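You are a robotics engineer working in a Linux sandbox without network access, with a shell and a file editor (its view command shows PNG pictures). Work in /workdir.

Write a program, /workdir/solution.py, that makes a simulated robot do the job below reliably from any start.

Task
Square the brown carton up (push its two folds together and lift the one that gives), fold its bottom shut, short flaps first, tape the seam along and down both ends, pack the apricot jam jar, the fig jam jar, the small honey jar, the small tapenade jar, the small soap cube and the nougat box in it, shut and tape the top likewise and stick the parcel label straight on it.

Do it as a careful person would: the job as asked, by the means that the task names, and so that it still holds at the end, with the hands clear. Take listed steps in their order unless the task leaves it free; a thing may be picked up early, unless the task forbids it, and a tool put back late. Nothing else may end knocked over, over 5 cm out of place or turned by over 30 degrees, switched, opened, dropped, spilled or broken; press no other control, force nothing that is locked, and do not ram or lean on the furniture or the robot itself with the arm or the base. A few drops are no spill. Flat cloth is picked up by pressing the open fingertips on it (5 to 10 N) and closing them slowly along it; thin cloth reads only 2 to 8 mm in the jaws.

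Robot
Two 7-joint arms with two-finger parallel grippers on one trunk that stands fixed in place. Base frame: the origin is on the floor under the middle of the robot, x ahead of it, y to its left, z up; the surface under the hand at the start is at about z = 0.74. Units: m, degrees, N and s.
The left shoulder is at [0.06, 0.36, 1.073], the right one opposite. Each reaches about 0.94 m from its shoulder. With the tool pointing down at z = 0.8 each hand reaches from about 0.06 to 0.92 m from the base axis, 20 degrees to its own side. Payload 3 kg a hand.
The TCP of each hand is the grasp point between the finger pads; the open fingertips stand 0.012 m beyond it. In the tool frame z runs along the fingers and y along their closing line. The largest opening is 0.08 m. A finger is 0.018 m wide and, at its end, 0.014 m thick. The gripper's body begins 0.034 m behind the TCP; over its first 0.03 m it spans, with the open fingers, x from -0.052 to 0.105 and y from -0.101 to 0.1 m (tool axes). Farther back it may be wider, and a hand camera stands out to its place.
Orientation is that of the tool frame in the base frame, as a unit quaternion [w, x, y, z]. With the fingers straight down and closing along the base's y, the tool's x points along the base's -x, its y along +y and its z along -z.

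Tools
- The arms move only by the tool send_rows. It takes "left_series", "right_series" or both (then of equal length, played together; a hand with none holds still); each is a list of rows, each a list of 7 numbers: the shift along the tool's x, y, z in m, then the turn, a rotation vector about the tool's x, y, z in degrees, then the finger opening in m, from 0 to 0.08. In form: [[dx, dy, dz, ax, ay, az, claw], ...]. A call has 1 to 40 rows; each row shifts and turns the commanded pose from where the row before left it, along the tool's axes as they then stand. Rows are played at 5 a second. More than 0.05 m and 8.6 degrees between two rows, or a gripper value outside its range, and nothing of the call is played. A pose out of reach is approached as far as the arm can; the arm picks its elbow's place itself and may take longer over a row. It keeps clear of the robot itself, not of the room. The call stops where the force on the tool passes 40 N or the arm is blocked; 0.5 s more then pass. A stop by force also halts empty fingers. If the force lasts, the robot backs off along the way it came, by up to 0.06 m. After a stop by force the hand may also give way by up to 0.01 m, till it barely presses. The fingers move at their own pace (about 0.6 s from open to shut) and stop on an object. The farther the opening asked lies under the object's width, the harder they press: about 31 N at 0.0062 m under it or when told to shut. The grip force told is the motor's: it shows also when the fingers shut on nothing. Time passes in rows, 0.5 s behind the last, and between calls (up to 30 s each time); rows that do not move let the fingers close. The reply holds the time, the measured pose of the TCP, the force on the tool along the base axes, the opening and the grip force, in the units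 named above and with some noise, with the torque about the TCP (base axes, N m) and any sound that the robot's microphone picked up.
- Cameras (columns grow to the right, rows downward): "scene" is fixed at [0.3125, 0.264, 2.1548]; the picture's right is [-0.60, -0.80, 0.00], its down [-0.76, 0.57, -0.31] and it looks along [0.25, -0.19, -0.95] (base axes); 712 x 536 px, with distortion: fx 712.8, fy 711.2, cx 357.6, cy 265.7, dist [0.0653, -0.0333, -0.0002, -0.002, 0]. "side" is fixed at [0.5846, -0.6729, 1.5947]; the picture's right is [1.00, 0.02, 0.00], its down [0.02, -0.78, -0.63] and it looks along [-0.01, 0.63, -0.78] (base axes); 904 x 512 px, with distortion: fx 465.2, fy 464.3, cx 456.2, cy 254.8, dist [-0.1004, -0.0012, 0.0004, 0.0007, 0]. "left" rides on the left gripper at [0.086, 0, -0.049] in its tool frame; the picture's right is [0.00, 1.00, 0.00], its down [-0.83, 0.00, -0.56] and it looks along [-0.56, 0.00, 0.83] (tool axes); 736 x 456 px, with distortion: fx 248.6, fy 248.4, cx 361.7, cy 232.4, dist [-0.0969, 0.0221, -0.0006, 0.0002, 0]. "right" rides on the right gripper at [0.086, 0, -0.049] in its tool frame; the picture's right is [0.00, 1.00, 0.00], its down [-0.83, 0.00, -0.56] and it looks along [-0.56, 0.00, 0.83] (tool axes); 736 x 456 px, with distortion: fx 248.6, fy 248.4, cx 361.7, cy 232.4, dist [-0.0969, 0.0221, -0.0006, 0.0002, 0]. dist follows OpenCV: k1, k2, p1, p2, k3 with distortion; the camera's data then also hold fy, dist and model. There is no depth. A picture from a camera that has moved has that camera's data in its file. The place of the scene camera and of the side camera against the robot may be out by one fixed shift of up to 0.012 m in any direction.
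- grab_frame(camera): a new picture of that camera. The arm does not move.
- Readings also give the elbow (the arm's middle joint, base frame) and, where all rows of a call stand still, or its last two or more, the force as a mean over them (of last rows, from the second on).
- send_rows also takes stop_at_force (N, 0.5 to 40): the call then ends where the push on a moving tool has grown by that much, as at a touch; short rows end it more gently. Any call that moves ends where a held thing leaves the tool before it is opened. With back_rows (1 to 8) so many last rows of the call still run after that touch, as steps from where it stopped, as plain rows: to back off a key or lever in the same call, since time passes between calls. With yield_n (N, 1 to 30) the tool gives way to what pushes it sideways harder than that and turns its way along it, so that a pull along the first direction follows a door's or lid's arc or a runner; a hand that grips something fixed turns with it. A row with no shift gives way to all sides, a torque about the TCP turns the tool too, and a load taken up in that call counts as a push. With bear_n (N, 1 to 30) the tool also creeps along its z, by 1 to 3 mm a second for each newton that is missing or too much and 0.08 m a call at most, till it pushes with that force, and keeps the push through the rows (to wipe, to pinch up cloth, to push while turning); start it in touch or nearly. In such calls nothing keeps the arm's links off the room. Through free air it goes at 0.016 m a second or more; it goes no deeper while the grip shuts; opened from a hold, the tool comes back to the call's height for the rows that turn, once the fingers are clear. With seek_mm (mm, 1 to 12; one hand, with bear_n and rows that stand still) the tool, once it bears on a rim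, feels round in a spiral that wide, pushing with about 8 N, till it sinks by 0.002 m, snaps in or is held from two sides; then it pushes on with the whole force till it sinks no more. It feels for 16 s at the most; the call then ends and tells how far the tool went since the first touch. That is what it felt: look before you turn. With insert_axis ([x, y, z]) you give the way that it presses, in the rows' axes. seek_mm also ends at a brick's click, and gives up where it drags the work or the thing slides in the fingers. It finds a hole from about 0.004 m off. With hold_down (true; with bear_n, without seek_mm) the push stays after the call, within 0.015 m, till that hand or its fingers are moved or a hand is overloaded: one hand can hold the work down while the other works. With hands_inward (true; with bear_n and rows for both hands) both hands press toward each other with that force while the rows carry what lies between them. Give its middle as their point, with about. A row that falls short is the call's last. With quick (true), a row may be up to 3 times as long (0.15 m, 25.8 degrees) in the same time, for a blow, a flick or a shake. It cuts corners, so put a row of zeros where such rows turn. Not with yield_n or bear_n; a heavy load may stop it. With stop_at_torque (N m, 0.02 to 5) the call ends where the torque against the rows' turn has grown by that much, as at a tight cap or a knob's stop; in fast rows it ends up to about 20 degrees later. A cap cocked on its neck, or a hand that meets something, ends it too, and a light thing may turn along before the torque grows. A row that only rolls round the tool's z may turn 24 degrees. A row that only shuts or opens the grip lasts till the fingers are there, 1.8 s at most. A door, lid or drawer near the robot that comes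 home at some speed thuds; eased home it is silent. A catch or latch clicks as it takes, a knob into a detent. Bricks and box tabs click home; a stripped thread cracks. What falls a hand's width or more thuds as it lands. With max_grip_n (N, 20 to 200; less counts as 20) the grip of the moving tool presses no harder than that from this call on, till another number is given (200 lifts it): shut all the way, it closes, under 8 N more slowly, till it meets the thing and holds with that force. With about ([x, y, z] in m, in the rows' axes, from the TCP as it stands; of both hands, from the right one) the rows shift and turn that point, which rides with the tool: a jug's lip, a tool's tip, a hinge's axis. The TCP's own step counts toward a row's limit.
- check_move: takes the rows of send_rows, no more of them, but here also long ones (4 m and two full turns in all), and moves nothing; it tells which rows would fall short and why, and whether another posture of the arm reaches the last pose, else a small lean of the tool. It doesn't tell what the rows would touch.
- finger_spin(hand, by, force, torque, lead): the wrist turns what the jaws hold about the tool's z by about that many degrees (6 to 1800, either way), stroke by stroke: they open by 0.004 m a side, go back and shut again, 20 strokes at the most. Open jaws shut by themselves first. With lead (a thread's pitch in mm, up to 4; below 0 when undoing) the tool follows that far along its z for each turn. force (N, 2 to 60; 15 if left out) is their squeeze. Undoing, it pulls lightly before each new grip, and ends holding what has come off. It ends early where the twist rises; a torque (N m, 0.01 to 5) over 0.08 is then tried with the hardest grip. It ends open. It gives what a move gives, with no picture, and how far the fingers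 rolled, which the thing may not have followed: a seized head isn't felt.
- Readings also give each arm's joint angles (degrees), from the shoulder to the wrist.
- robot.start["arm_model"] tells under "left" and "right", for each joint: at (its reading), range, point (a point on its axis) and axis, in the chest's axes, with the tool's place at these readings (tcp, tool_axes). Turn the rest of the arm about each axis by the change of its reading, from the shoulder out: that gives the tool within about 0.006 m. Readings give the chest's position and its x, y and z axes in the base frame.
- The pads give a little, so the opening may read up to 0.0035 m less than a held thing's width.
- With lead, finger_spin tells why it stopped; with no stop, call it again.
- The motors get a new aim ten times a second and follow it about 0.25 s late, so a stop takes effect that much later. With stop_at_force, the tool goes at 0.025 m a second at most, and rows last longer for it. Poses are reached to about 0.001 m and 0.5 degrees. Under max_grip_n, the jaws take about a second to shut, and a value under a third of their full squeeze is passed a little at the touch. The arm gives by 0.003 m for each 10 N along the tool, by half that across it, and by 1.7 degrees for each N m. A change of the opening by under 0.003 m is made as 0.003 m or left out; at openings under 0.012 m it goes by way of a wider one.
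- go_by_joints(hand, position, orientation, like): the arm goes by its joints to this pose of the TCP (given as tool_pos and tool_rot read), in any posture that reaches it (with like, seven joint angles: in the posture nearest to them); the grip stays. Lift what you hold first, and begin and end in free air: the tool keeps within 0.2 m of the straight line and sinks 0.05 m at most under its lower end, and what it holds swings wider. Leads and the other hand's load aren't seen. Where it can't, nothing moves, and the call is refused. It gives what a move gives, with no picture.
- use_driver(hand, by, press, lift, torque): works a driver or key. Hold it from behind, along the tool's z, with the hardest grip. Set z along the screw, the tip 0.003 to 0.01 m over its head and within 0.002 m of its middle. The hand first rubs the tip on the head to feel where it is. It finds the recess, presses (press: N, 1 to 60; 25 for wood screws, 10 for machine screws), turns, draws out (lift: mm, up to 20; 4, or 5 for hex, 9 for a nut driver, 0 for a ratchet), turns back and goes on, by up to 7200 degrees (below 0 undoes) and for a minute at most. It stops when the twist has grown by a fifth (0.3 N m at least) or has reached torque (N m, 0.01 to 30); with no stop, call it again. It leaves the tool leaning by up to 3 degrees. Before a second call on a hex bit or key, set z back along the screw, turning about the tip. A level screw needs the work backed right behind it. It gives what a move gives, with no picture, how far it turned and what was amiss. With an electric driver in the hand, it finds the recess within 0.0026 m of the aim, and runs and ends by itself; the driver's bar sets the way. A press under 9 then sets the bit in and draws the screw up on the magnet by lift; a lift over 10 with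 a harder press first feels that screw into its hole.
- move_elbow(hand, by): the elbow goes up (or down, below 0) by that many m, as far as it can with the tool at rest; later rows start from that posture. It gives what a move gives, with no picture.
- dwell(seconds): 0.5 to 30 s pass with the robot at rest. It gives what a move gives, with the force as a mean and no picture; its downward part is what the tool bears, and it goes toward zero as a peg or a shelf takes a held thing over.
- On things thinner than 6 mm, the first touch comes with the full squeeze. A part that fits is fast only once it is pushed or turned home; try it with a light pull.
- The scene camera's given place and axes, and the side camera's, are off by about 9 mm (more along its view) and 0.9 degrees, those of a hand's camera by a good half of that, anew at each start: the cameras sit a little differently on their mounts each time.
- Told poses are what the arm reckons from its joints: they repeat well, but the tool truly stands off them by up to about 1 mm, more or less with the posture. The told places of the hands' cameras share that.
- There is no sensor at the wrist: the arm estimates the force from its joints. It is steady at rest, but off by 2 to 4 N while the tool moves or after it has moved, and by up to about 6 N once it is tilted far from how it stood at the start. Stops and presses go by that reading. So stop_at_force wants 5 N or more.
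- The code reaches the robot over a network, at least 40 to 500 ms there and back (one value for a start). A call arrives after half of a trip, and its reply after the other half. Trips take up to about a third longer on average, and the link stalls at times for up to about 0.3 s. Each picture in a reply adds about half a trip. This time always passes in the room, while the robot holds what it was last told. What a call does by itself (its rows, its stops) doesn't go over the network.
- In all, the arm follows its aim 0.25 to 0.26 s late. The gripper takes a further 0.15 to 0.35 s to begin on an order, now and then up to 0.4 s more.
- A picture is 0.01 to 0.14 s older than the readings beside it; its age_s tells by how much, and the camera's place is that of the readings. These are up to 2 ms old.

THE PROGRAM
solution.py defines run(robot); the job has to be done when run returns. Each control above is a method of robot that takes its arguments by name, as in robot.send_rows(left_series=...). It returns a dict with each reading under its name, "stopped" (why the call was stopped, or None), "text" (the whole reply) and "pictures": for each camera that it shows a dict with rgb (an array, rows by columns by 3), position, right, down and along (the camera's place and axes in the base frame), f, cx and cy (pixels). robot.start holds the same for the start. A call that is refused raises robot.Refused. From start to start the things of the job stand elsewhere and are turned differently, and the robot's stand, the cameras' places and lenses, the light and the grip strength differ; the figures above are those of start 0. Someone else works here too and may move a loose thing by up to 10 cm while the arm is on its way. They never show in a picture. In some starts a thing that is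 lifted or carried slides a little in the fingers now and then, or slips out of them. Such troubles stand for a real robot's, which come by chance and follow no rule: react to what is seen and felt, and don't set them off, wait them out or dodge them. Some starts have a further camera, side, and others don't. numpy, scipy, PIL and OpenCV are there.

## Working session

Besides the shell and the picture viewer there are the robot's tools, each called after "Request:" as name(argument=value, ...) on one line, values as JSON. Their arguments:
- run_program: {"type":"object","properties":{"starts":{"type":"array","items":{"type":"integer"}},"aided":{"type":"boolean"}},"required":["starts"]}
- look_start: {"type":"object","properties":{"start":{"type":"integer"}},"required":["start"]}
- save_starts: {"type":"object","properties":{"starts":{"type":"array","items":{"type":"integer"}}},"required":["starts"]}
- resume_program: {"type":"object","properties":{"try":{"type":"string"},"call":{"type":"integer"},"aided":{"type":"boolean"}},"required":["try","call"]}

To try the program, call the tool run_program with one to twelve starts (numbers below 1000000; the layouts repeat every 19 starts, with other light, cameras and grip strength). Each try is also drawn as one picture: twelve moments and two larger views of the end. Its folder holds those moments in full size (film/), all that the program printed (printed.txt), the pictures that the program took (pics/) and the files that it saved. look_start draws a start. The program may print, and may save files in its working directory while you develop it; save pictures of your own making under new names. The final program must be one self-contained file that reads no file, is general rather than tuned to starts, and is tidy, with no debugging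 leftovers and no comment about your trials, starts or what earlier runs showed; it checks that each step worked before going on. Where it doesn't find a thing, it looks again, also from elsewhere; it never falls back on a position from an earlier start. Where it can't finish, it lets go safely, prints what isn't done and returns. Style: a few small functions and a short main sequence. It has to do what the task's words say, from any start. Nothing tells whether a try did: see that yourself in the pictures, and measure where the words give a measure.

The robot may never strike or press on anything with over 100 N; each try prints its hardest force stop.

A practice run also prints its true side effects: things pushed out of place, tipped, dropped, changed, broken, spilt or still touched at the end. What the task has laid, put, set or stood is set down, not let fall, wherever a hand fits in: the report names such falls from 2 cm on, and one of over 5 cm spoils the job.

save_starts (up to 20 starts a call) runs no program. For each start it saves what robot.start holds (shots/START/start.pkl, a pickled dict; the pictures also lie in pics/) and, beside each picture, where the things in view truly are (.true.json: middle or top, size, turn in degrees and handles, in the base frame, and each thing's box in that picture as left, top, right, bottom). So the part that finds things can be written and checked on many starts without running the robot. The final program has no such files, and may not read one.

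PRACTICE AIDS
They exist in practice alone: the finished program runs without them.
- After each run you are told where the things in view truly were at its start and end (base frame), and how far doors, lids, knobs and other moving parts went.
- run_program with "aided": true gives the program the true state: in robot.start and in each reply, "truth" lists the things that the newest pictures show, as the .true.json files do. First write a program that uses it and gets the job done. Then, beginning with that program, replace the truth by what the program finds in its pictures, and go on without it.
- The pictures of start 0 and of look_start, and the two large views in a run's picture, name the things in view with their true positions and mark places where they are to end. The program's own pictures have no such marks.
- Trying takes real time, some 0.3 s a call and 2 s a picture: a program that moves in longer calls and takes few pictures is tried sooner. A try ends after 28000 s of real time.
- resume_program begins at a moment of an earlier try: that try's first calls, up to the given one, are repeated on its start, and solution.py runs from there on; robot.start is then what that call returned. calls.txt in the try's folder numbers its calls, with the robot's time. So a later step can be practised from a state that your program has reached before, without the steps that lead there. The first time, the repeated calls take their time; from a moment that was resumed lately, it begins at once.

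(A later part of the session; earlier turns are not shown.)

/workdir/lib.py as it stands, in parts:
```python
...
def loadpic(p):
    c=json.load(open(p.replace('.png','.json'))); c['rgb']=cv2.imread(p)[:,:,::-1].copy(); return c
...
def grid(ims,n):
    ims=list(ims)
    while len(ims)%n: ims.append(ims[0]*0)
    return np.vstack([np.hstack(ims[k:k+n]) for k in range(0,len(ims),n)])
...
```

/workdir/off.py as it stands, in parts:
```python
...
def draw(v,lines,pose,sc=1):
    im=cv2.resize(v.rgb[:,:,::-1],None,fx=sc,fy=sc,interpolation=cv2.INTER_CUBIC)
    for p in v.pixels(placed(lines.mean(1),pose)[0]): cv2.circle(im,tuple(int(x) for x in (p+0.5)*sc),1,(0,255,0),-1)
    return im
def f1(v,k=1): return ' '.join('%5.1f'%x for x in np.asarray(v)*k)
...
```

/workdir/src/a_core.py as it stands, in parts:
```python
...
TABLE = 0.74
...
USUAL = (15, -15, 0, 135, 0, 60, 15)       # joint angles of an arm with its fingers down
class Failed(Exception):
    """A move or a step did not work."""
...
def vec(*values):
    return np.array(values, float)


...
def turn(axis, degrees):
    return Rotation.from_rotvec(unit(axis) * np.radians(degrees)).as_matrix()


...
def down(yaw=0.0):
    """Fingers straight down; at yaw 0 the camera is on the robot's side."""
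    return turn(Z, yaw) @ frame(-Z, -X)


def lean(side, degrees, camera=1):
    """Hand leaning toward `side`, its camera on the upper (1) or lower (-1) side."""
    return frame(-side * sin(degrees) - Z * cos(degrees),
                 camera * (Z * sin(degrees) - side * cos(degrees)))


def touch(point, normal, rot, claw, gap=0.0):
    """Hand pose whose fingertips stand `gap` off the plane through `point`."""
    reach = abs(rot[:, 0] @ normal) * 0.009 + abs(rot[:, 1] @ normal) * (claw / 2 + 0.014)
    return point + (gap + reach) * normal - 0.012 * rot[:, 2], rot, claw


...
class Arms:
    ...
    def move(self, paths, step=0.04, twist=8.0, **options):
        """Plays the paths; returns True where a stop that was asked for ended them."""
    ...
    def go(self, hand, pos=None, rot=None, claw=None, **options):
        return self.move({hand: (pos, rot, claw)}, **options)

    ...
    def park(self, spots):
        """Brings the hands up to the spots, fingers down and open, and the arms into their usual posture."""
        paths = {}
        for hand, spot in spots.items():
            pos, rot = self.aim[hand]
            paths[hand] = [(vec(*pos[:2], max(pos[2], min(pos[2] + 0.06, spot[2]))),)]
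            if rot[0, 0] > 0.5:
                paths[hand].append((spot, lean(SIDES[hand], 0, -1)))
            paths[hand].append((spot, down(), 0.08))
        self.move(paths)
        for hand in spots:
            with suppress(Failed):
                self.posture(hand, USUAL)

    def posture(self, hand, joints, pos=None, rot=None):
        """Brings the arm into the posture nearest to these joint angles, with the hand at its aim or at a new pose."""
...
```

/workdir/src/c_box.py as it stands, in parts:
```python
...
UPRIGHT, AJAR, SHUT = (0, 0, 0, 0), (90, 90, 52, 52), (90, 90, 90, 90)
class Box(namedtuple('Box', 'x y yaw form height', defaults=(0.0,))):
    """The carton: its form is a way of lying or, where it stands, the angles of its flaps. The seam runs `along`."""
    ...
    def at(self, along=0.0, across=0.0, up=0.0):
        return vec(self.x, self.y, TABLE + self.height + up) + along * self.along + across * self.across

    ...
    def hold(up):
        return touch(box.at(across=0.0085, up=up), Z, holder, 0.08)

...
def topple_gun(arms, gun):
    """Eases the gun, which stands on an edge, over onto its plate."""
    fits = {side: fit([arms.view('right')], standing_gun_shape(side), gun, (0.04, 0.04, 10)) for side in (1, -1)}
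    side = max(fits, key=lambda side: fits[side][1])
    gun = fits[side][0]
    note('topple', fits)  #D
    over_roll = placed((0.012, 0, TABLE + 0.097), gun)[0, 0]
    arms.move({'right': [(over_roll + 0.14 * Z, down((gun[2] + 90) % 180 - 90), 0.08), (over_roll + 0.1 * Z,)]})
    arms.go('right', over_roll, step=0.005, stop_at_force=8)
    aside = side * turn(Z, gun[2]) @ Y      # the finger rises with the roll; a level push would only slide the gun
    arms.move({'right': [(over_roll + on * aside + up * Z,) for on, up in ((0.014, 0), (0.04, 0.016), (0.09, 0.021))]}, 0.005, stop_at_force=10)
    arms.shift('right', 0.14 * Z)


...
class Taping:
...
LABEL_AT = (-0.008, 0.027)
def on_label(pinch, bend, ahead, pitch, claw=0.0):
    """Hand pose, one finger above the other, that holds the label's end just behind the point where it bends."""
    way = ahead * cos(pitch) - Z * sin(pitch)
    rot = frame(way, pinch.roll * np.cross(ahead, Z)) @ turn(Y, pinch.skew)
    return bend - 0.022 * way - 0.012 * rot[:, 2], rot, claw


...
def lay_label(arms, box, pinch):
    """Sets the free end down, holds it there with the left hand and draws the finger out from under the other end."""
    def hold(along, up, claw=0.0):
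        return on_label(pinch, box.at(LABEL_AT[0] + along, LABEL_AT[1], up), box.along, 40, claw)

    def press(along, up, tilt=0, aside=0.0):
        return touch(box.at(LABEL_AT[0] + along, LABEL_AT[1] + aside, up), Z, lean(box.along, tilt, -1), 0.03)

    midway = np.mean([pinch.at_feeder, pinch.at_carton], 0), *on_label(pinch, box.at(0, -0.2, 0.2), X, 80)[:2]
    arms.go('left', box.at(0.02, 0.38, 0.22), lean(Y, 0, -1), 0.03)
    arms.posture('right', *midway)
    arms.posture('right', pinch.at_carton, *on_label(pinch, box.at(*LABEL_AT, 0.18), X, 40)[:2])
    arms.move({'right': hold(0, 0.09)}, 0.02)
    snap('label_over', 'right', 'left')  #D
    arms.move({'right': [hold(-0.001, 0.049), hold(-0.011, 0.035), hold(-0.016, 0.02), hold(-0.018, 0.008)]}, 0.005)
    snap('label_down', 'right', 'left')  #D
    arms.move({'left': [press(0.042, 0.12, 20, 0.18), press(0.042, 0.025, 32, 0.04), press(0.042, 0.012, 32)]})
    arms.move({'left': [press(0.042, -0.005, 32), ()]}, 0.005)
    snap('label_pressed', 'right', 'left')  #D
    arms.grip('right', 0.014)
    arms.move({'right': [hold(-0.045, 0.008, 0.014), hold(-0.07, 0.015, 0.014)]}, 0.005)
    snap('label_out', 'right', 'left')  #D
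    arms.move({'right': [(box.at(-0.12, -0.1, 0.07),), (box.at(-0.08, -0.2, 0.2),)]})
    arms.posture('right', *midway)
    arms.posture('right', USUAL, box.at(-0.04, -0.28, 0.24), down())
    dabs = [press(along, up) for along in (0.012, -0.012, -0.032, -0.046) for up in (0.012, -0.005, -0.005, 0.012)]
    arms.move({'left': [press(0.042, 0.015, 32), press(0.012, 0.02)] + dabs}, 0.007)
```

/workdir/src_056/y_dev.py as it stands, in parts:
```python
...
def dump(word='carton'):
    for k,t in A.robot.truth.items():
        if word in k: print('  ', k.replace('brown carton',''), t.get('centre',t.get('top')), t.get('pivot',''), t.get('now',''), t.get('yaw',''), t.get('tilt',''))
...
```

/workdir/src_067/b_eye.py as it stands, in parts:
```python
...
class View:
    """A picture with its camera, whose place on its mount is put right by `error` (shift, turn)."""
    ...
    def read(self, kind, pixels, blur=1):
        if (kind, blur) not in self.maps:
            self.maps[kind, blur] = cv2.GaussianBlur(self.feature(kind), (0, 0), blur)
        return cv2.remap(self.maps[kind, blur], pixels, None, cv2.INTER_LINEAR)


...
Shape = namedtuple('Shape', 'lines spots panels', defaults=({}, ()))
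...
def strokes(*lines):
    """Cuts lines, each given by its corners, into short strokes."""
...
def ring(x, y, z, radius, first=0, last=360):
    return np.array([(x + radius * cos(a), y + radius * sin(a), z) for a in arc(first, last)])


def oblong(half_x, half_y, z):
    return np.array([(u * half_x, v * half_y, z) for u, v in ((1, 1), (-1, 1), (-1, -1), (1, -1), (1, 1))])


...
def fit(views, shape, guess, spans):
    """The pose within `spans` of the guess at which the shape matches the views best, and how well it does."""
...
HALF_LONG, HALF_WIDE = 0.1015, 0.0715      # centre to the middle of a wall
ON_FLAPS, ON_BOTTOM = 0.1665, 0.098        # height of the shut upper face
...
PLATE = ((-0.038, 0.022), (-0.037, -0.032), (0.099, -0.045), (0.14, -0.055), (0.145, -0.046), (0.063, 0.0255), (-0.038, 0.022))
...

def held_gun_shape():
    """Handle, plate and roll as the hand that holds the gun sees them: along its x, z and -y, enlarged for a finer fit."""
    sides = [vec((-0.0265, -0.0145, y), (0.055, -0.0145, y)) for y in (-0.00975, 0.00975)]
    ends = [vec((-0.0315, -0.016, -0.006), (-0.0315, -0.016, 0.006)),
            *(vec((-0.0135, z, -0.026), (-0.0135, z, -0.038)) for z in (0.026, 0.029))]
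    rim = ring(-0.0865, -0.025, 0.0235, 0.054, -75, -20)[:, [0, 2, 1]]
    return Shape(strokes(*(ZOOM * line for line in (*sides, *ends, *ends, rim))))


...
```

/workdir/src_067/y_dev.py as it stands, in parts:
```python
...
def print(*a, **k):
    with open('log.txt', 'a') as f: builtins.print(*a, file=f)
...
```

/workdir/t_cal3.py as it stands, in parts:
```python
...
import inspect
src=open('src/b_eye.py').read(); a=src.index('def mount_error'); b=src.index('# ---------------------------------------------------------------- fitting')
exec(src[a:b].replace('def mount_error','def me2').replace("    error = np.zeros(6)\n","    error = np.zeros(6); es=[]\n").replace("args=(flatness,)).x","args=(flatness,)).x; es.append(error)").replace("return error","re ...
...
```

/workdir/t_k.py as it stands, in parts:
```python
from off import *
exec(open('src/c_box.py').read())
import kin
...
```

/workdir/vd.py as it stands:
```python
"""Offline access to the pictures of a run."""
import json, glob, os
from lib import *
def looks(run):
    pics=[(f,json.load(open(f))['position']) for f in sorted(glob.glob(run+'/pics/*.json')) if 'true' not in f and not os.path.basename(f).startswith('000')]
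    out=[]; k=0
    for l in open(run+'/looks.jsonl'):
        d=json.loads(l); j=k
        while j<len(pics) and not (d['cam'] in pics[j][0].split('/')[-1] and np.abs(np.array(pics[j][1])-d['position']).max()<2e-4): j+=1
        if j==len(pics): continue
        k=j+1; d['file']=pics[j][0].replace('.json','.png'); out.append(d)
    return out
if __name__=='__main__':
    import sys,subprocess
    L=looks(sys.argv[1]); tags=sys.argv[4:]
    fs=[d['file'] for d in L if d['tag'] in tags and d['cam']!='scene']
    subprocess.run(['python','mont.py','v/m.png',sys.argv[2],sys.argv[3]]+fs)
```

```bash
cd /workdir && python - <<'E'
def sub(f,a,b):
    s=open(f).read(); assert s.count(a)==1,(f,a,s.count(a)); open(f,'w').write(s.replace(a,b))
C='src/c_box.py'
sub(C,"*on_label(pinch, box.at(0, -0.2, 0.2), X, 80)[:2]","*on_label(pinch, vec(0.57, -0.22, 1.04), X, 80)[:2]")
sub(C,"""    arms.posture('right', pinch.at_carton, *on_label(pinch, box.at(*LABEL_AT, 0.18), X, 40)[:2])
    arms.move({'right': hold(0, 0.09)}, 0.02)""","""    with suppress(Failed):
        arms.posture('right', pinch.at_carton, *on_label(pinch, vec(0.56, 0, 1.02), X, 40)[:2])
    arms.move({'right': [hold(0, 0.16), hold(0, 0.09)]}, 0.02)""")
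sub(C,"arms.go('left', box.at(0.02, 0.38, 0.22), lean(Y, 0, -1), 0.03)","arms.go('left', vec(0.59, 0.37, 1.06), lean(Y, 0, -1), 0.03)")
sub(C,"""    arms.posture('right', *midway)
    arms.posture('right', USUAL, box.at(-0.04, -0.28, 0.24), down())""","""    with suppress(Failed):
        arms.posture('right', *midway)
        arms.posture('right', USUAL, vec(0.53, -0.3, 1.08), down())""")
E
cat > t_e.py <<'E'
from off import *
import pickle
out=[]
for run in sorted(glob.glob('runs/0[56]*_start*')):
    if not os.path.exists(run+'/looks.jsonl') or 'green tape gun' not in open(run+'/looks.jsonl').read(): continue
    if '"tilt": 90' not in open(run+'/looks.jsonl').read(): continue
    seen=set()
    for d in looks(run):
        t=d['truth'].get('green tape gun')
        if t and d['cam']=='right' and 85<t['tilt']<95 and t['centre'][2]<0.8 and d.get('err'):
            key=(tuple(np.round(t['centre'],2)),tuple(np.round(d['position'],2)))
            if key in seen: continue
            seen.add(key); out.append((d['file'],d['err'],t)); print(d['file'][5:],d['tag'],t['centre'],t['yaw'],t['handles'][0],np.round(d['position'],2))
pickle.dump(out,open('edge.pkl','wb'))
E
python t_e.py
```

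```text
061_start13/pics/154_right.png find [0.656, 0.148, 0.792] -4.0 [0.562, 0.154, 0.779] [0.58 0.05 1.03]
061_start13/pics/157_right.png find [0.656, 0.148, 0.792] -4.0 [0.562, 0.154, 0.779] [0.55 0.15 1.03]
061_start13/pics/162_right.png find [0.656, 0.148, 0.792] -4.0 [0.562, 0.154, 0.779] [ 0.53 -0.5   1.03]
061_start13/pics/164_right.png find [0.656, 0.148, 0.792] -4.0 [0.562, 0.154, 0.779] [ 0.65 -0.35  1.03]
061_start13/pics/167_right.png find [0.656, 0.148, 0.792] -4.0 [0.562, 0.154, 0.779] [ 0.4  -0.35  1.03]
061_start13/pics/169_right.png find [0.656, 0.148, 0.792] -4.0 [0.562, 0.154, 0.779] [ 0.53 -0.1   1.03]
061_start13/pics/172_right.png find [0.656, 0.148, 0.792] -4.0 [0.562, 0.154, 0.779] [0.37 0.1  1.03]
062_start64/pics/177_right.png find [0.733, -0.068, 0.789] -170.0 [0.824, -0.051, 0.772] [ 0.54 -0.36  1.03]
062_start64/pics/179_right.png find [0.733, -0.068, 0.789] -170.0 [0.824, -0.051, 0.772] [ 0.55 -0.15  1.03]
062_start64/pics/182_right.png find [0.733, -0.068, 0.789] -170.0 [0.824, -0.051, 0.772] [ 0.53 -0.28  1.03]
062_start64/pics/185_right.png find [0.733, -0.068, 0.789] -170.0 [0.824, -0.051, 0.772] [ 0.51 -0.14  1.03]
062_start64/pics/190_right.png find [0.733, -0.068, 0.789] -170.0 [0.824, -0.051, 0.772] [ 0.65 -0.35  1.03]
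062_start64/pics/192_right.png find [0.733, -0.068, 0.789] -170.0 [0.824, -0.051, 0.772] [ 0.63 -0.16  1.03]
062_start64/pics/197_right.png find [0.733, -0.068, 0.789] -170.0 [0.824, -0.051, 0.772] [ 0.52 -0.16  1.03]
062_start64/pics/200_right.png find [0.733, -0.068, 0.789] -170.0 [0.824, -0.051, 0.772] [ 0.53 -0.1   1.03]
062_start66/pics/162_right.png find [0.825, 0.002, 0.789] -160.0 [0.913, 0.034, 0.772] [ 0.63 -0.08  1.03]
065_start59/pics/166_right.png find [0.654, -0.258, 0.789] -112.0 [0.69, -0.172, 0.772] [ 0.56 -0.23  1.03]
065_start59/pics/173_right.png find [0.596, -0.243, 0.789] -104.0 [0.619, -0.152, 0.772] [ 0.54 -0.26  1.03]
065_start59/pics/176_right.png find [0.596, -0.243, 0.789] -104.0 [0.619, -0.152, 0.772] [ 0.48 -0.25  1.03]
065_start59/pics/183_right.png find [0.536, -0.237, 0.789] -95.0 [0.545, -0.144, 0.772] [ 0.48 -0.25  1.03]
065_start59/pics/185_right.png find [0.536, -0.237, 0.789] -95.0 [0.545, -0.144, 0.772] [ 0.43 -0.24  1.03]
065_start59/pics/192_right.png find [0.474, -0.246, 0.789] -83.0 [0.463, -0.153, 0.772] [ 0.45 -0.24  1.03]
065_start59/pics/194_right.png find [0.474, -0.246, 0.789] -83.0 [0.463, -0.153, 0.772] [ 0.36 -0.25  1.03]
067_start99/pics/609_right.png find [0.729, -0.316, 0.789] -173.0 [0.822, -0.306, 0.772] [ 0.57 -0.33  1.03]
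067_start99/pics/611_right.png find [0.729, -0.316, 0.789] -173.0 [0.822, -0.306, 0.772] [ 0.53 -0.28  1.03]
067_start99/pics/613_right.png find [0.729, -0.316, 0.789] -173.0 [0.822, -0.306, 0.772] [ 0.53 -0.5   1.03]
067_start99/pics/615_right.png find [0.729, -0.316, 0.789] -173.0 [0.822, -0.306, 0.772] [ 0.52 -0.37  1.03]
067_start99/pics/617_right.png find [0.729, -0.316, 0.789] -173.0 [0.822, -0.306, 0.772] [ 0.65 -0.35  1.03]
067_start99/pics/620_right.png find [0.729, -0.316, 0.789] -173.0 [0.822, -0.306, 0.772] [ 0.6  -0.32  1.03]
067_start99/pics/622_right.png find [0.729, -0.316, 0.789] -173.0 [0.822, -0.306, 0.772] [ 0.4  -0.35  1.03]
067_start99/pics/626_right.png find [0.729, -0.316, 0.789] -173.0 [0.822, -0.306, 0.772] [ 0.61 -0.28  1.03]
067_start99/pics/640_right.png find [0.729, -0.316, 0.789] -173.0 [0.822, -0.306, 0.772] [ 0.53 -0.37  1.03]
067_start99/pics/651_right.png find [0.729, -0.316, 0.789] -173.0 [0.822, -0.306, 0.772] [ 0.6  -0.29  1.03]
```

```bash
cd /workdir && cat > t_e2.py <<'E'
from off import *
def new_shape(side):
    rot, lift = turn(Y, -7 if side > 0 else -20) @ turn(X, 90 * side), (TABLE + 0.049) * Z
    handle = [np.linspace((-0.154, 0.009 * side - 0.016, z), (-0.09, 0.009 * side - 0.016, z), 12) for z in (-0.016, 0, 0.016)]
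    rims = [ring(0.035, 0.009, z, 0.054, 100 * side - 60, 100 * side + 60) for z in (-0.024, 0.024)]
    plate = np.c_[PLATE[4:] if side > 0 else PLATE[1:4], [-0.0275] * 3]
    roller = vec((RX+RR, RY+RS*side, -0.024), (RX+RR, RY+RS*side, 0.024), (RX-RR, RY+RS*side, 0.024), (RX-RR, RY+RS*side, -0.024))
    lines = strokes(plate, roller, roller, *rims, np.vstack([handle[0][::-1], handle[2]]))
    orange = np.vstack([ring(0.035, 0.009, z, 0.054, 100 * side - 30, 100 * side + 30) for z in (-0.012, 0.012)]+[np.linspace((RX, RY + 0.012 * side, -0.018), (RX, RY + 0.012 * side, 0.018), 8)])
    return Shape(lines @ rot.T + lift, {'green': handle[1][:8] @ rot.T + lift, 'orange': orange @ rot.T + lift})
RX,RY,RR,RS=0.142,-0.05,0.0125,0.003
E=pickle.load(open('edge.pkl','rb')); ims=[]
for f,err,t in E:
    v=View(loadpic(f),vec(*err)); side=1 if t['centre'][2]>0.7905 else -1; true=vec(*t['centre'][:2],t['yaw'])
    if np.linalg.norm(v.place[:2]+(0.11,0)-true[:2])>0.16: continue
    o=[]
    for S in (standing_gun_shape,new_shape):
        for s in (side,-side):
            p,m=fit([v],S(s),true,(0.06,0.06,25)); o.append('%s %.2f'%(f1((p-true)*K),m))
            if S is new_shape and s==side and f[-13:-10] in ('157','185','162','166','609','613'): ims.append(draw(v,np.vstack([S(s).lines]+[np.stack([q,q],1) for q in S(s).spots.values()]),true)[60:380,150:600])
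    print(f[5:17],f[-13:-10],*o,sep=' | ')
cv2.imwrite('m.png',grid(ims,3))
E
python t_e2.py
```

```text
061_start13/ | 154 |  14.6  -3.5  -3.7 0.52 |   4.3   0.8  -0.8 0.67 |  27.9  22.7   8.6 0.45 |  31.3   0.7  -0.9 0.53
061_start13/ | 157 |  18.9  -2.5  -1.3 0.53 |  13.3  -1.4   0.9 0.54 |  35.9  -1.8  -5.1 0.55 |   0.4  -6.3   4.1 0.50
062_start64/ | 179 |  -8.6  -2.0   2.1 0.12 |   7.7  -2.1   0.0 0.08 |  -6.7  -1.8   1.9 0.14 | -17.1  -8.6  -1.0 0.13
062_start64/ | 185 |  -5.1  -1.5   1.5 0.07 |  24.5   4.4  -1.8 0.04 |  -7.6  -1.7   1.6 0.10 | -22.4  -4.9   2.1 0.08
062_start64/ | 192 |  -1.3  -2.9   0.9 0.21 |   6.9  -4.5   2.0 0.18 |  -4.4  -3.9  -3.7 0.24 | -11.5  -9.2  -1.5 0.21
062_start64/ | 197 |  -4.5  -3.5  -0.4 0.10 |   5.7  -2.0  -0.7 0.07 |  -5.6  -3.1  -1.9 0.12 | -40.8 -11.8   1.1 0.11
062_start64/ | 200 |  -9.0  -2.4   1.2 0.11 |   6.1  -0.6  -0.4 0.06 | -21.7  -4.5   1.0 0.14 | -23.1  -5.0   1.0 0.09
062_start66/ | 162 |  -2.4  -2.4  -0.4 0.27 |  -0.3  -1.3  -0.8 0.15 | -18.7  -5.1  -2.0 0.30 | -21.2  -7.0  -1.7 0.20
065_start59/ | 166 |   2.1  -3.1  -1.0 0.76 |  -3.5  -3.7   0.0 0.54 |  -1.9  -6.6   4.3 0.70 |  22.1 -39.5  13.0 0.44
065_start59/ | 173 |   0.8  -2.5   0.7 0.74 |  -1.9  -3.5  -0.2 0.56 |  -3.1  -1.3   4.6 0.61 |   6.6 -18.7   5.9 0.51
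065_start59/ | 176 |   2.4  -2.3  -0.4 0.72 |  35.7  -4.7  19.2 0.54 |  -1.4  -1.4   5.4 0.64 |  34.6 -25.7  18.2 0.45
065_start59/ | 183 |   2.3  -2.8   0.1 0.82 |   9.0  -4.4   3.8 0.63 |   1.4  -5.7   2.0 0.73 |  10.1 -28.1   6.2 0.57
065_start59/ | 185 |   3.3  -1.8  -0.4 0.81 |  32.5  -2.2  16.0 0.60 |   0.0  -1.0   4.6 0.73 |  35.7 -28.3  15.3 0.49
065_start59/ | 192 |  -1.6  -0.7   0.4 0.88 |   0.4  -4.4   0.6 0.76 |   0.6  -0.4   1.8 0.78 |   0.5  -5.7   1.2 0.63
065_start59/ | 194 |   1.5  -0.5  -1.0 0.87 |  14.9  -1.9   5.4 0.62 |   2.0  -0.4   2.2 0.77 |  46.6 -34.4  15.4 0.50
067_start99/ | 609 |  -9.8  -2.7   0.4 0.25 |  14.0  -0.1   0.1 0.15 | -13.7  -3.1  -0.1 0.29 | -27.9  -3.5  -2.0 0.19
067_start99/ | 611 |  -6.6  -0.3   0.0 0.13 |   4.6 -37.1  19.6 0.08 | -16.5  -2.2   3.2 0.23 | -15.6   1.8   1.3 0.11
067_start99/ | 615 |  -0.7  -2.1  -0.1 0.13 |  13.2   2.7  -1.1 0.07 | -18.4  -2.8  -0.2 0.21 | -30.7  -4.0   0.3 0.14
067_start99/ | 617 | -10.5  -1.4   0.1 0.50 |  -4.9   0.4  -0.6 0.39 | -13.0  -2.0  -0.8 0.41 | -17.0  -2.5   0.5 0.38
067_start99/ | 620 | -11.4  -3.4  -0.2 0.37 |  14.9   3.1  -2.1 0.21 | -11.9  -3.1   0.2 0.39 | -25.6  -2.7  -1.9 0.28
067_start99/ | 626 | -10.6  -1.7  -1.1 0.34 |   0.8 -37.1  17.8 0.19 | -10.9  -3.2   1.3 0.35 | -19.2  -2.0  -1.7 0.24
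067_start99/ | 640 |  -1.9  -1.9  -0.1 0.13 |  12.1   1.3  -0.3 0.07 | -17.4  -2.1   0.6 0.20 | -30.1  -4.2   0.2 0.15
067_start99/ | 651 | -14.4  -2.6  -0.7 0.35 |   9.6  -6.8   3.3 0.20 | -11.4  -1.5   1.5 0.36 | -21.5  -2.1  -2.1 0.24
```

View /workdir/m.png

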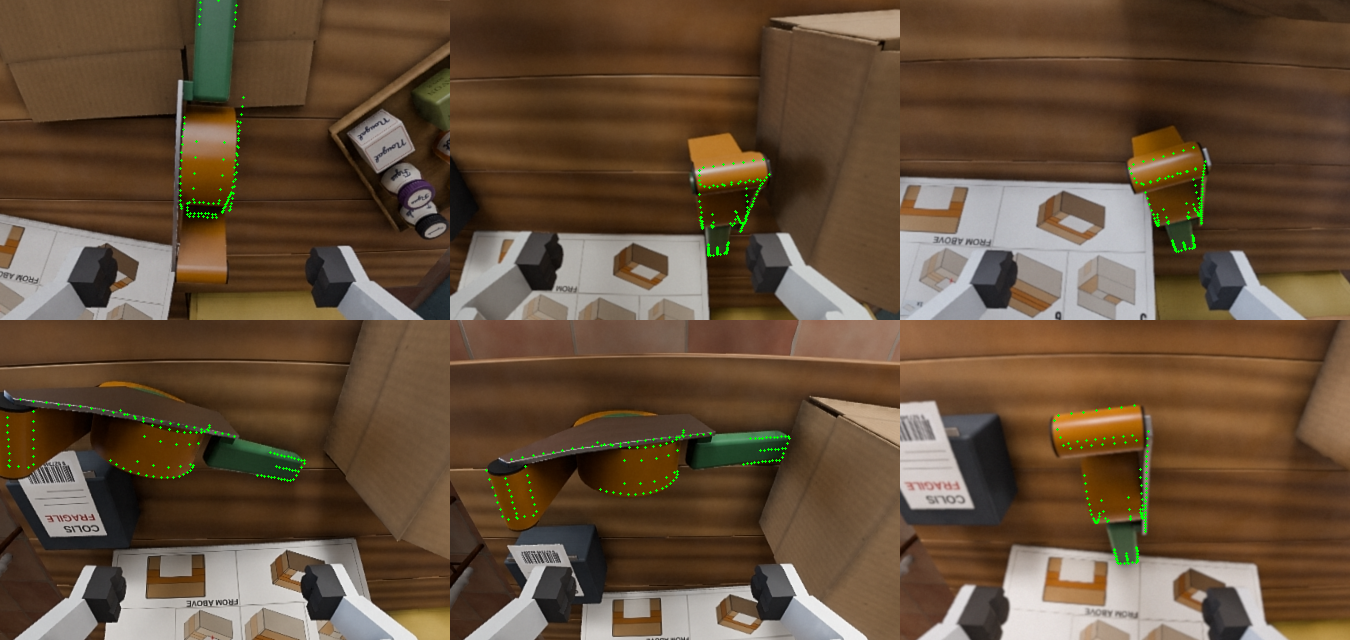

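```bash
cd /workdir && sed -i "s/{'green': handle\[1\]\[:8\] @ rot.T + lift, /{/; s/^RX,RY,RR,RS=.*/RX,RY,RR,RS=0.142,-0.05,0.015,0.003/; s/for S in (standing_gun_shape,new_shape)/for S in (new_shape,)/" t_e2.py && cat >> t_e2.py <<'E'
print('false')
for run in ('runs/067_start99','runs/067_start106','runs/067_start103'):
    L=[d for d in looks(run) if d['tag']=='find' and d['cam']=='right']
    seen=set()
    for d in L:
        t=d['truth'].get('green tape gun'); key=(t and (round(t['tilt']/90),round(t['yaw']/30)),tuple(np.round(np.array(d['position'][:2])/0.15)))
        if key in seen or t and t['tilt']==90: continue
        seen.add(key); v=View(loadpic(d['file']),vec(*d['err']))
        if len(seen)>5: break
        print(run[-3:],key[0],['%.2f'%fit([v],new_shape(s),vec(*v.place[:2]+(0.116,0),0),(0.2,0.2,180))[1] for s in (1,-1)])
E
time python t_e2.py
```

```text
061_start13/ | 154 |  28.0   4.1  15.4 0.37 |  -3.3  -2.1  -0.9 0.52
061_start13/ | 157 |  33.0  -4.0  -1.8 0.59 |  -7.7  -1.0   0.4 0.64
062_start64/ | 179 |  -2.5  -2.4   0.0 0.60 | -18.5  -5.6   2.5 0.32
062_start64/ | 185 |   0.0  -2.8   0.0 0.47 | -23.9  -5.6   1.4 0.25
062_start64/ | 192 |  -2.4  -2.4  -0.2 0.62 | -11.5  -6.4   2.4 0.35
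062_start64/ | 197 |  -3.7  -2.5   0.5 0.54 | -21.7  -6.2   3.0 0.32
062_start64/ | 200 |  -2.0  -0.7   1.3 0.48 | -22.4  -4.9  -0.4 0.21
062_start66/ | 162 |  -3.4  -2.1   0.2 0.55 | -18.9  -6.4  -1.6 0.27
065_start59/ | 166 |   0.0  -7.0   3.0 0.66 |   5.5 -38.7  20.9 0.34
065_start59/ | 173 |   0.6  -4.7   1.6 0.67 |  -6.3  -9.5  12.0 0.51
065_start59/ | 176 |   0.0   3.6   2.8 0.62 |  36.1 -25.6  17.3 0.34
065_start59/ | 183 |   1.0   2.0   2.3 0.70 |   9.8 -28.4   5.8 0.47
065_start59/ | 185 |   0.8   2.8   3.2 0.67 |  14.1 -42.5  25.2 0.39
065_start59/ | 192 |   0.1   2.8   1.7 0.74 |   0.0  -2.1   0.8 0.54
065_start59/ | 194 |   0.7   2.1   2.4 0.72 |  21.1 -24.4  22.0 0.38
067_start99/ | 609 | -13.8  -2.7   0.3 0.65 | -15.5  -2.6  -0.3 0.33
067_start99/ | 611 | -16.8  -4.4   0.1 0.61 | -23.8   5.3  11.6 0.24
067_start99/ | 615 | -18.6  -2.1   0.4 0.64 | -30.5  -3.5   0.0 0.31
067_start99/ | 617 |   8.5   0.5  -0.8 0.53 |  18.6   1.8  -1.2 0.44
067_start99/ | 620 |  -4.9  -2.1   0.9 0.64 | -13.3  -2.5  -0.6 0.38
067_start99/ | 626 |  -3.6  -2.8   0.9 0.63 |  44.9 -46.9  11.3 0.36
067_start99/ | 640 | -17.1  -2.1   0.6 0.60 | -20.3  -3.8   0.9 0.32
067_start99/ | 651 |  -3.0  -2.7   0.7 0.61 | -12.6  -0.1  -2.1 0.35
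false
t99 (0, 0) ['0.38', '0.43']
t99 (0, 0) ['0.42', '0.43']
t99 None ['0.38', '0.39']
t99 (2, 6) ['0.35', '0.30']
t99 (2, 6) ['0.36', '0.31']
106 (0, 0) ['0.39', '0.40']
106 (0, 0) ['0.36', '0.32']
106 (0, 0) ['0.43', '0.37']
106 None ['0.39', '0.37']
106 None ['0.08', '0.10']
103 (0, 0) ['0.33', '0.29']
103 None ['0.33', '0.33']
103 (0, 0) ['0.33', '0.32']
103 (0, 0) ['0.35', '0.36']
real	1m53.637s
user	1m35.249s
sys	0m21.603s
```

```bash
cd /workdir && python - <<'E'
def sub(f,a,b):
    s=open(f).read(); assert s.count(a)==1,(f,a,s.count(a)); open(f,'w').write(s.replace(a,b))
B,C='src/b_eye.py','src/c_box.py'
s=open(B).read(); a=s.index("    rot, lift = turn(Y, -7 if side"); b=s.index("def held_gun_shape")
s=s[:a]+'''    rot, lift = turn(Y, -7 if side > 0 else -20) @ turn(X, 90 * side), (TABLE + 0.049) * Z
    handle = oblong(0.032, 0.016, 0)[:4, [0, 2, 1]] + (-0.122, 0.009 * side - 0.016, 0)
    roller = oblong(0.015, 0.024, 0)[:4, [0, 2, 1]] + (0.142, 0.003 * side - 0.05, 0)
    rims = [ring(0.035, 0.009, z, 0.054, 100 * side - 60, 100 * side + 60) for z in (-0.024, 0.024)]
    plate = np.c_[PLATE[4:] if side > 0 else PLATE[1:4], [-0.0275] * 3]
    tape = [ring(0.035, 0.009, z, 0.054, 100 * side - 30, 100 * side + 30) for z in (-0.012, 0.012)]
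    tape.append(np.linspace((0.142, 0.012 * side - 0.05, -0.018), (0.142, 0.012 * side - 0.05, 0.018), 8))
    return Shape(strokes(plate, *rims, *[handle, roller, roller[[3, 0]]] * 2) @ rot.T + lift, {'orange': np.vstack(tape) @ rot.T + lift})


'''+s[b:]
open(B,'w').write(s)
sub(C,'''    arms.move({'right': [(over_roll + 0.14 * Z, down((gun[2] + 90) % 180 - 90), 0.08), (over_roll + 0.1 * Z,)]})
''','''    rot = turn(turn(Z, gun[2]) @ Y, -20) @ down((gun[2] + 90) % 180 - 90)     # leans away from the nose
    arms.move({'right': [(over_roll + 0.16 * Z, rot, 0.08), (over_roll + 0.1 * Z,)]})
''')
s=open('t_e2.py').read(); a=s.index("print('false')")
open('t_e3.py','w').write(s[:a].replace('for S in (new_shape,)','for S in (standing_gun_shape,)'))
E
python t_e3.py | awk '{print $1,$3,$5,$6,$7,$8,$13}' | paste - - -
cat > e.py <<'E'
STATE=None
CALL0=STATE['call'] if STATE else 0
def experiment(job, steps):
    shut = job.shut
    def limited():
        if A.reading['clock'] > 1300: raise Failed('dev time limit')
        shut()
    job.shut = limited
    return steps
E
./B; python fake.py 2>&1 | tail -3; python - <<'E'
from off import *
exec(open('src/c_box.py').read())
b=Box(0.55,0,10,SHUT,ON_BOTTOM)
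for side in (b.across,-b.across): print(touch(b.at(up=-0.015) + (HALF_WIDE + 0.0015) * side, side, lean(side, 8, -1), 0.06, -0.004)[:2])
E
```

```text
061_start13/ 154 28.4 4.0 15.6 0.40 0.50	061_start13/ 157 33.1 -4.0 -1.7 0.56 0.64	062_start64/ 179 -2.6 -2.4 0.0 0.58 0.31
062_start64/ 185 0.0 -3.0 -0.1 0.45 0.24	062_start64/ 192 -2.8 -2.2 0.0 0.61 0.35	062_start64/ 197 -3.1 -2.4 -1.2 0.53 0.30
062_start64/ 200 -2.1 -0.6 1.0 0.48 0.21	062_start66/ 162 -3.4 -1.9 0.1 0.55 0.27	065_start59/ 166 0.1 -4.4 2.3 0.67 0.37
065_start59/ 173 0.7 -2.9 1.4 0.68 0.51	065_start59/ 176 2.5 -3.8 1.4 0.62 0.36	065_start59/ 183 1.8 -4.5 1.0 0.71 0.46
065_start59/ 185 4.2 -3.5 1.4 0.67 0.38	065_start59/ 192 0.7 -3.5 0.9 0.73 0.54	065_start59/ 194 1.3 1.8 2.2 0.72 0.38
067_start99/ 609 1.0 0.6 -0.3 0.62 0.33	067_start99/ 611 -16.8 -4.4 0.1 0.58 0.25	067_start99/ 615 -18.5 -2.1 0.4 0.62 0.29
067_start99/ 617 8.5 0.5 -0.8 0.53 0.44	067_start99/ 620 -4.9 -1.8 0.0 0.64 0.38	067_start99/ 626 -3.5 -2.8 0.9 0.63 0.34
067_start99/ 640 -17.2 -2.1 0.3 0.59 0.32	067_start99/ 651 -1.7 -2.2 0.6 0.61 0.35	
UNDEFINED hand in top
UNDEFINED side in top
UNDEFINED form in top
UNDEFINED angle in top
#386 let_go |r 790,-140,1155 e 0,-0,-0 F 0,0,0 |  NOTE ['rip']
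Stopped, as the tape does not lie as it should. Not done: shut and tape the bottom; turn the carton over; pack the goods; fold the top; shut and tape 
680.8999999999994 85
(array([0.5362, 0.0784, 0.8349]), array([[-0.172 ,  0.9848,  0.0242],
       [ 0.9752,  0.1736, -0.1371],
       [-0.1392, -0.    , -0.9903]]))
(array([ 0.5638, -0.0784,  0.8349]), array([[ 0.172 , -0.9848, -0.0242],
       [-0.9752, -0.1736,  0.1371],
       [-0.1392, -0.    , -0.9903]]))Traceback (most recent call last):
  File "/workdir/t_e3.py", line 22, in <module>
    cv2.imwrite('m.png',grid(ims,3))
                        ~~~~^^^^^^^
  File "/workdir/lib.py", line 32, in grid
    return np.vstack([np.hstack(ims[k:k+n]) for k in range(0,len(ims),n)])
           ~~~~~~~~~^^^^^^^^^^^^^^^^^^^^^^^^^^^^^^^^^^^^^^^^^^^^^^^^^^^^^^
    return _nx.concatenate(arrs, 0, dtype=dtype, casting=casting)
           ~~~~~~~~~~~~~~~^^^^^^^^^^^^^^^^^^^^^^^^^^^^^^^^^^^^^^^
ValueError: need at least one array to concatenate
```

```bash
cd /workdir && ls && wc -l src/*.py e.py solution.py && cat e.py && cat B && nproc
```

```text
B
L
SN
T
V
__pycache__
base.py
chk.py
crop.py
e.py
edge.pkl
err.pkl
fake.py
gt.py
kin.py
lay.py
layouts.pkl
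leaf.pkl
lib.py
m.png
mont.py
off.py
old
ortho.py
pics
pk.py
runs
shots
solution.py
sq.py
src
src_056
src_059
src_062
src_063
src_064
src_067
start0
t.py
t1.py
t2.py
t_box.py
t_box2.py
t_cal.py
t_cal2.py
t_cal3.py
t_col.py
t_conf.py
t_e.py
t_e2.py
t_e3.py
t_far.py
t_find.py
t_flat.py
t_g.py
t_gun.py
t_gun2.py
t_gun3.py
t_gun4.py
t_gun5.py
t_gun6.py
t_h.py
t_hand.py
t_hand2.py
t_hand3.py
t_jump.py
t_k.py
t_leaf.py
t_o.py
t_reach.py
t_rise.py
t_room.py
t_tab.py
t_tape.py
t_th.py
tabs.py
v
vd.py
   204 src/a_core.py
   266 src/b_eye.py
   567 src/c_box.py
   279 src/d_job.py
    86 src/y_dev.py
     9 e.py
  1411 solution.py
  2822 total
STATE=None
CALL0=STATE['call'] if STATE else 0
def experiment(job, steps):
    shut = job.shut
    def limited():
        if A.reading['clock'] > 1300: raise Failed('dev time limit')
        shut()
    job.shut = limited
    return steps
#!/bin/bash
# B: development build; B clean: final build
if [ "$1" = clean ]; then cat src/[a-d]*.py | grep -v '#D$' > solution.py; python chk.py solution.py u; else cat src/*.py e.py > solution.py; python chk.py; fi
2
```

```bash
cd /workdir && cat src/a_core.py
```

```text
"""Erect a carton, tape its bottom, pack six goods, tape its top and label it."""
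from collections import namedtuple
from contextlib import contextmanager, suppress
from copy import copy
from itertools import combinations, product

import cv2
import numpy as np
from scipy.optimize import least_squares
from scipy.spatial.transform import Rotation

X, Y, Z = np.eye(3)
HANDS = ('left', 'right')
SIDES = {'left': Y, 'right': -Y}
TABLE = 0.74
SHOULDERS = {hand: 0.06 * X + 0.36 * side + 1.073 * Z for hand, side in SIDES.items()}
USUAL = (15, -15, 0, 135, 0, 60, 15)       # joint angles of an arm with its fingers down


class Failed(Exception):
    """A move or a step did not work."""


class OutOfReach(Failed):
    """The arm came as near to a pose as it could."""


# ---------------------------------------------------------------- geometry

def vec(*values):
    return np.array(values, float)


def unit(v):
    return np.asarray(v, float) / np.linalg.norm(v)


def sin(degrees):
    return np.sin(np.radians(degrees))


def cos(degrees):
    return np.cos(np.radians(degrees))


def arc(first, last, step=15.0):
    return np.linspace(first, last, int(np.ceil(np.abs(last - first).max() / step)) + 1)


def turn(axis, degrees):
    return Rotation.from_rotvec(unit(axis) * np.radians(degrees)).as_matrix()


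def frame(z, x):
    return np.column_stack([x, np.cross(z, x), z])


def down(yaw=0.0):
    """Fingers straight down; at yaw 0 the camera is on the robot's side."""
    return turn(Z, yaw) @ frame(-Z, -X)


def lean(side, degrees, camera=1):
    """Hand leaning toward `side`, its camera on the upper (1) or lower (-1) side."""
    return frame(-side * sin(degrees) - Z * cos(degrees),
                 camera * (Z * sin(degrees) - side * cos(degrees)))


def touch(point, normal, rot, claw, gap=0.0):
    """Hand pose whose fingertips stand `gap` off the plane through `point`."""
    reach = abs(rot[:, 0] @ normal) * 0.009 + abs(rot[:, 1] @ normal) * (claw / 2 + 0.014)
    return point + (gap + reach) * normal - 0.012 * rot[:, 2], rot, claw


# ---------------------------------------------------------------- motion

class Arms:
    """Moves both hands through waypoints (position, rotation, opening); None keeps a value."""

    def __init__(self, robot):
        self.robot, self.reading = robot, robot.start
        self.aim = {h: self.pose(h) for h in HANDS}
        self.claw = {h: min(0.08, max(0.0, self.width(h))) for h in HANDS}
        self.errors, self.views = {h: np.zeros(6) for h in HANDS}, {}

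    def call(self, control, **arguments):
        try:
            self.reading, self.views = getattr(self.robot, control)(**arguments), {}
        except self.robot.Refused as refusal:
            self.aim = {h: self.pose(h) for h in HANDS}
            raise Failed(refusal) from None
        return self.reading

    def pose(self, hand):
        w, x, y, z = self.reading[hand + '_tool_rot']
        return vec(*self.reading[hand + '_tool_pos']), Rotation.from_quat([x, y, z, w]).as_matrix()

    def width(self, hand):
        return self.reading[hand + '_width']

    def rows(self, paths, step, twist):
        rows = {h: [] for h in paths}
        for k in range(max(map(len, paths.values()))):
            legs, count = {}, 1
            for hand, path in paths.items():
                old = (*self.aim[hand], self.claw[hand])
                asked = (*(path[k] if k < len(path) else ()), None, None, None)
                pos, rot, claw = (o if a is None else a for o, a in zip(old, asked))
                spin = Rotation.from_matrix(old[1].T @ rot).as_rotvec()
                legs[hand] = old[1], pos - old[0], spin, claw
                size = max(np.linalg.norm(pos - old[0]) / step, np.degrees(np.linalg.norm(spin)) / twist)
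                count = max(count, int(np.ceil(size - 1e-6)))
                self.aim[hand], self.claw[hand] = (pos, rot), claw
            for hand, (rot, shift, spin, claw) in legs.items():
                for i in range(count):
                    axes = rot @ Rotation.from_rotvec(spin * i / count).as_matrix()
                    rows[hand].append(np.r_[axes.T @ shift / count, np.degrees(spin) / count, claw].tolist())
        return rows

    def move(self, paths, step=0.04, twist=8.0, **options):
        """Plays the paths; returns True where a stop that was asked for ended them."""
        paths = {h: p if isinstance(p, list) else [p] for h, p in paths.items()}
        rows = self.rows(paths, step, twist)
        for first in range(0, len(rows[next(iter(rows))]), 40):
            series = {h + '_series': r[first:first + 40] for h, r in rows.items()}
            idle = {h: self.pose(h) for h in HANDS if h not in paths}
            stopped = self.call('send_rows', **series, **options)['stopped']
            if stopped:                 # an idle hand stops pressing, too
                self.aim.update(idle)
            if stopped or 'out of reach' in self.reading['text']:
                self.aim.update({h: self.pose(h) for h in paths})
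                if stopped and 'stop_at_force' in options and 'left the tool' not in stopped:
                    return True
                raise Failed(stopped) if stopped else OutOfReach('a pose was out of reach')
        return False

    def follow(self, steps, step=0.04, twist=8.0):
        self.move({h: [poses[h] for poses in steps] for h in HANDS}, step, twist)

    def go(self, hand, pos=None, rot=None, claw=None, **options):
        return self.move({hand: (pos, rot, claw)}, **options)

    def shift(self, hand, by, **options):
        return self.go(hand, self.aim[hand][0] + by, **options)

    def grip(self, hand, claw, **options):
        self.move({hand: [(None, None, claw), (), (), ()]}, **options)
        return self.width(hand)

    def park(self, spots):
        """Brings the hands up to the spots, fingers down and open, and the arms into their usual posture."""
        paths = {}
        for hand, spot in spots.items():
            pos, rot = self.aim[hand]
            paths[hand] = [(vec(*pos[:2], max(pos[2], min(pos[2] + 0.06, spot[2]))),)]
            if rot[0, 0] > 0.5:
                paths[hand].append((spot, lean(SIDES[hand], 0, -1)))
            paths[hand].append((spot, down(), 0.08))
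        self.move(paths)
        for hand in spots:
            with suppress(Failed):
                self.posture(hand, USUAL)

    def posture(self, hand, joints, pos=None, rot=None):
        """Brings the arm into the posture nearest to these joint angles, with the hand at its aim or at a new pose."""
        drift = np.linalg.norm(self.pose(hand)[0] - self.aim[hand][0])      # rows add up their errors
        if pos is not None:
            self.aim[hand] = pos, rot
        elif drift < 0.002 and np.abs(vec(*self.reading[hand + '_joint angles']) - joints).max() < 50:
            return
        pos, rot = self.aim[hand]
        self.call('go_by_joints', hand=hand, position=pos.tolist(), like=list(joints),
                  orientation=np.roll(Rotation.from_matrix(rot).as_quat(), 1).tolist())

    def home(self, *hands):
        self.park({h: vec(0.45, 0, 1.08) + 0.28 * SIDES[h] for h in hands or HANDS})

    def let_go(self, *hands):
        """Sets down what the hands hold, opens them and lifts them clear."""
        for hand in hands or HANDS:
            self.aim[hand] = self.pose(hand)
            if f'{hand} hand out of reach' in self.reading['text']:
                with suppress(Failed):
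                    self.shift(hand, 0.04 * unit((SHOULDERS[hand] - self.aim[hand][0]) * (X + Y)))
            if self.reading[hand + '_grasp_force'] > 5 and self.width(hand) > 0.001:
                with suppress(Failed):
                    self.go(hand, vec(*self.aim[hand][0][:2], TABLE + 0.02), stop_at_force=8)
            with suppress(Failed):
                self.grip(hand, min(0.08, self.width(hand) + 0.02))
                self.shift(hand, 0.09 * Z - 0.04 * self.aim[hand][1][:, 2], step=0.02)

    @contextmanager
    def trying(self, *hands):
        """Lets go where a move fails; the look that follows tells how things stand."""
        try:
            yield
        except Failed as trouble:
            print('Trouble:', trouble)
            self.let_go(*hands)

    def view(self, hand):
        if hand not in self.views:
            self.views[hand] = View(self.robot.grab_frame(camera=hand)['pictures'][hand], self.errors[hand])
        return self.views[hand]
```

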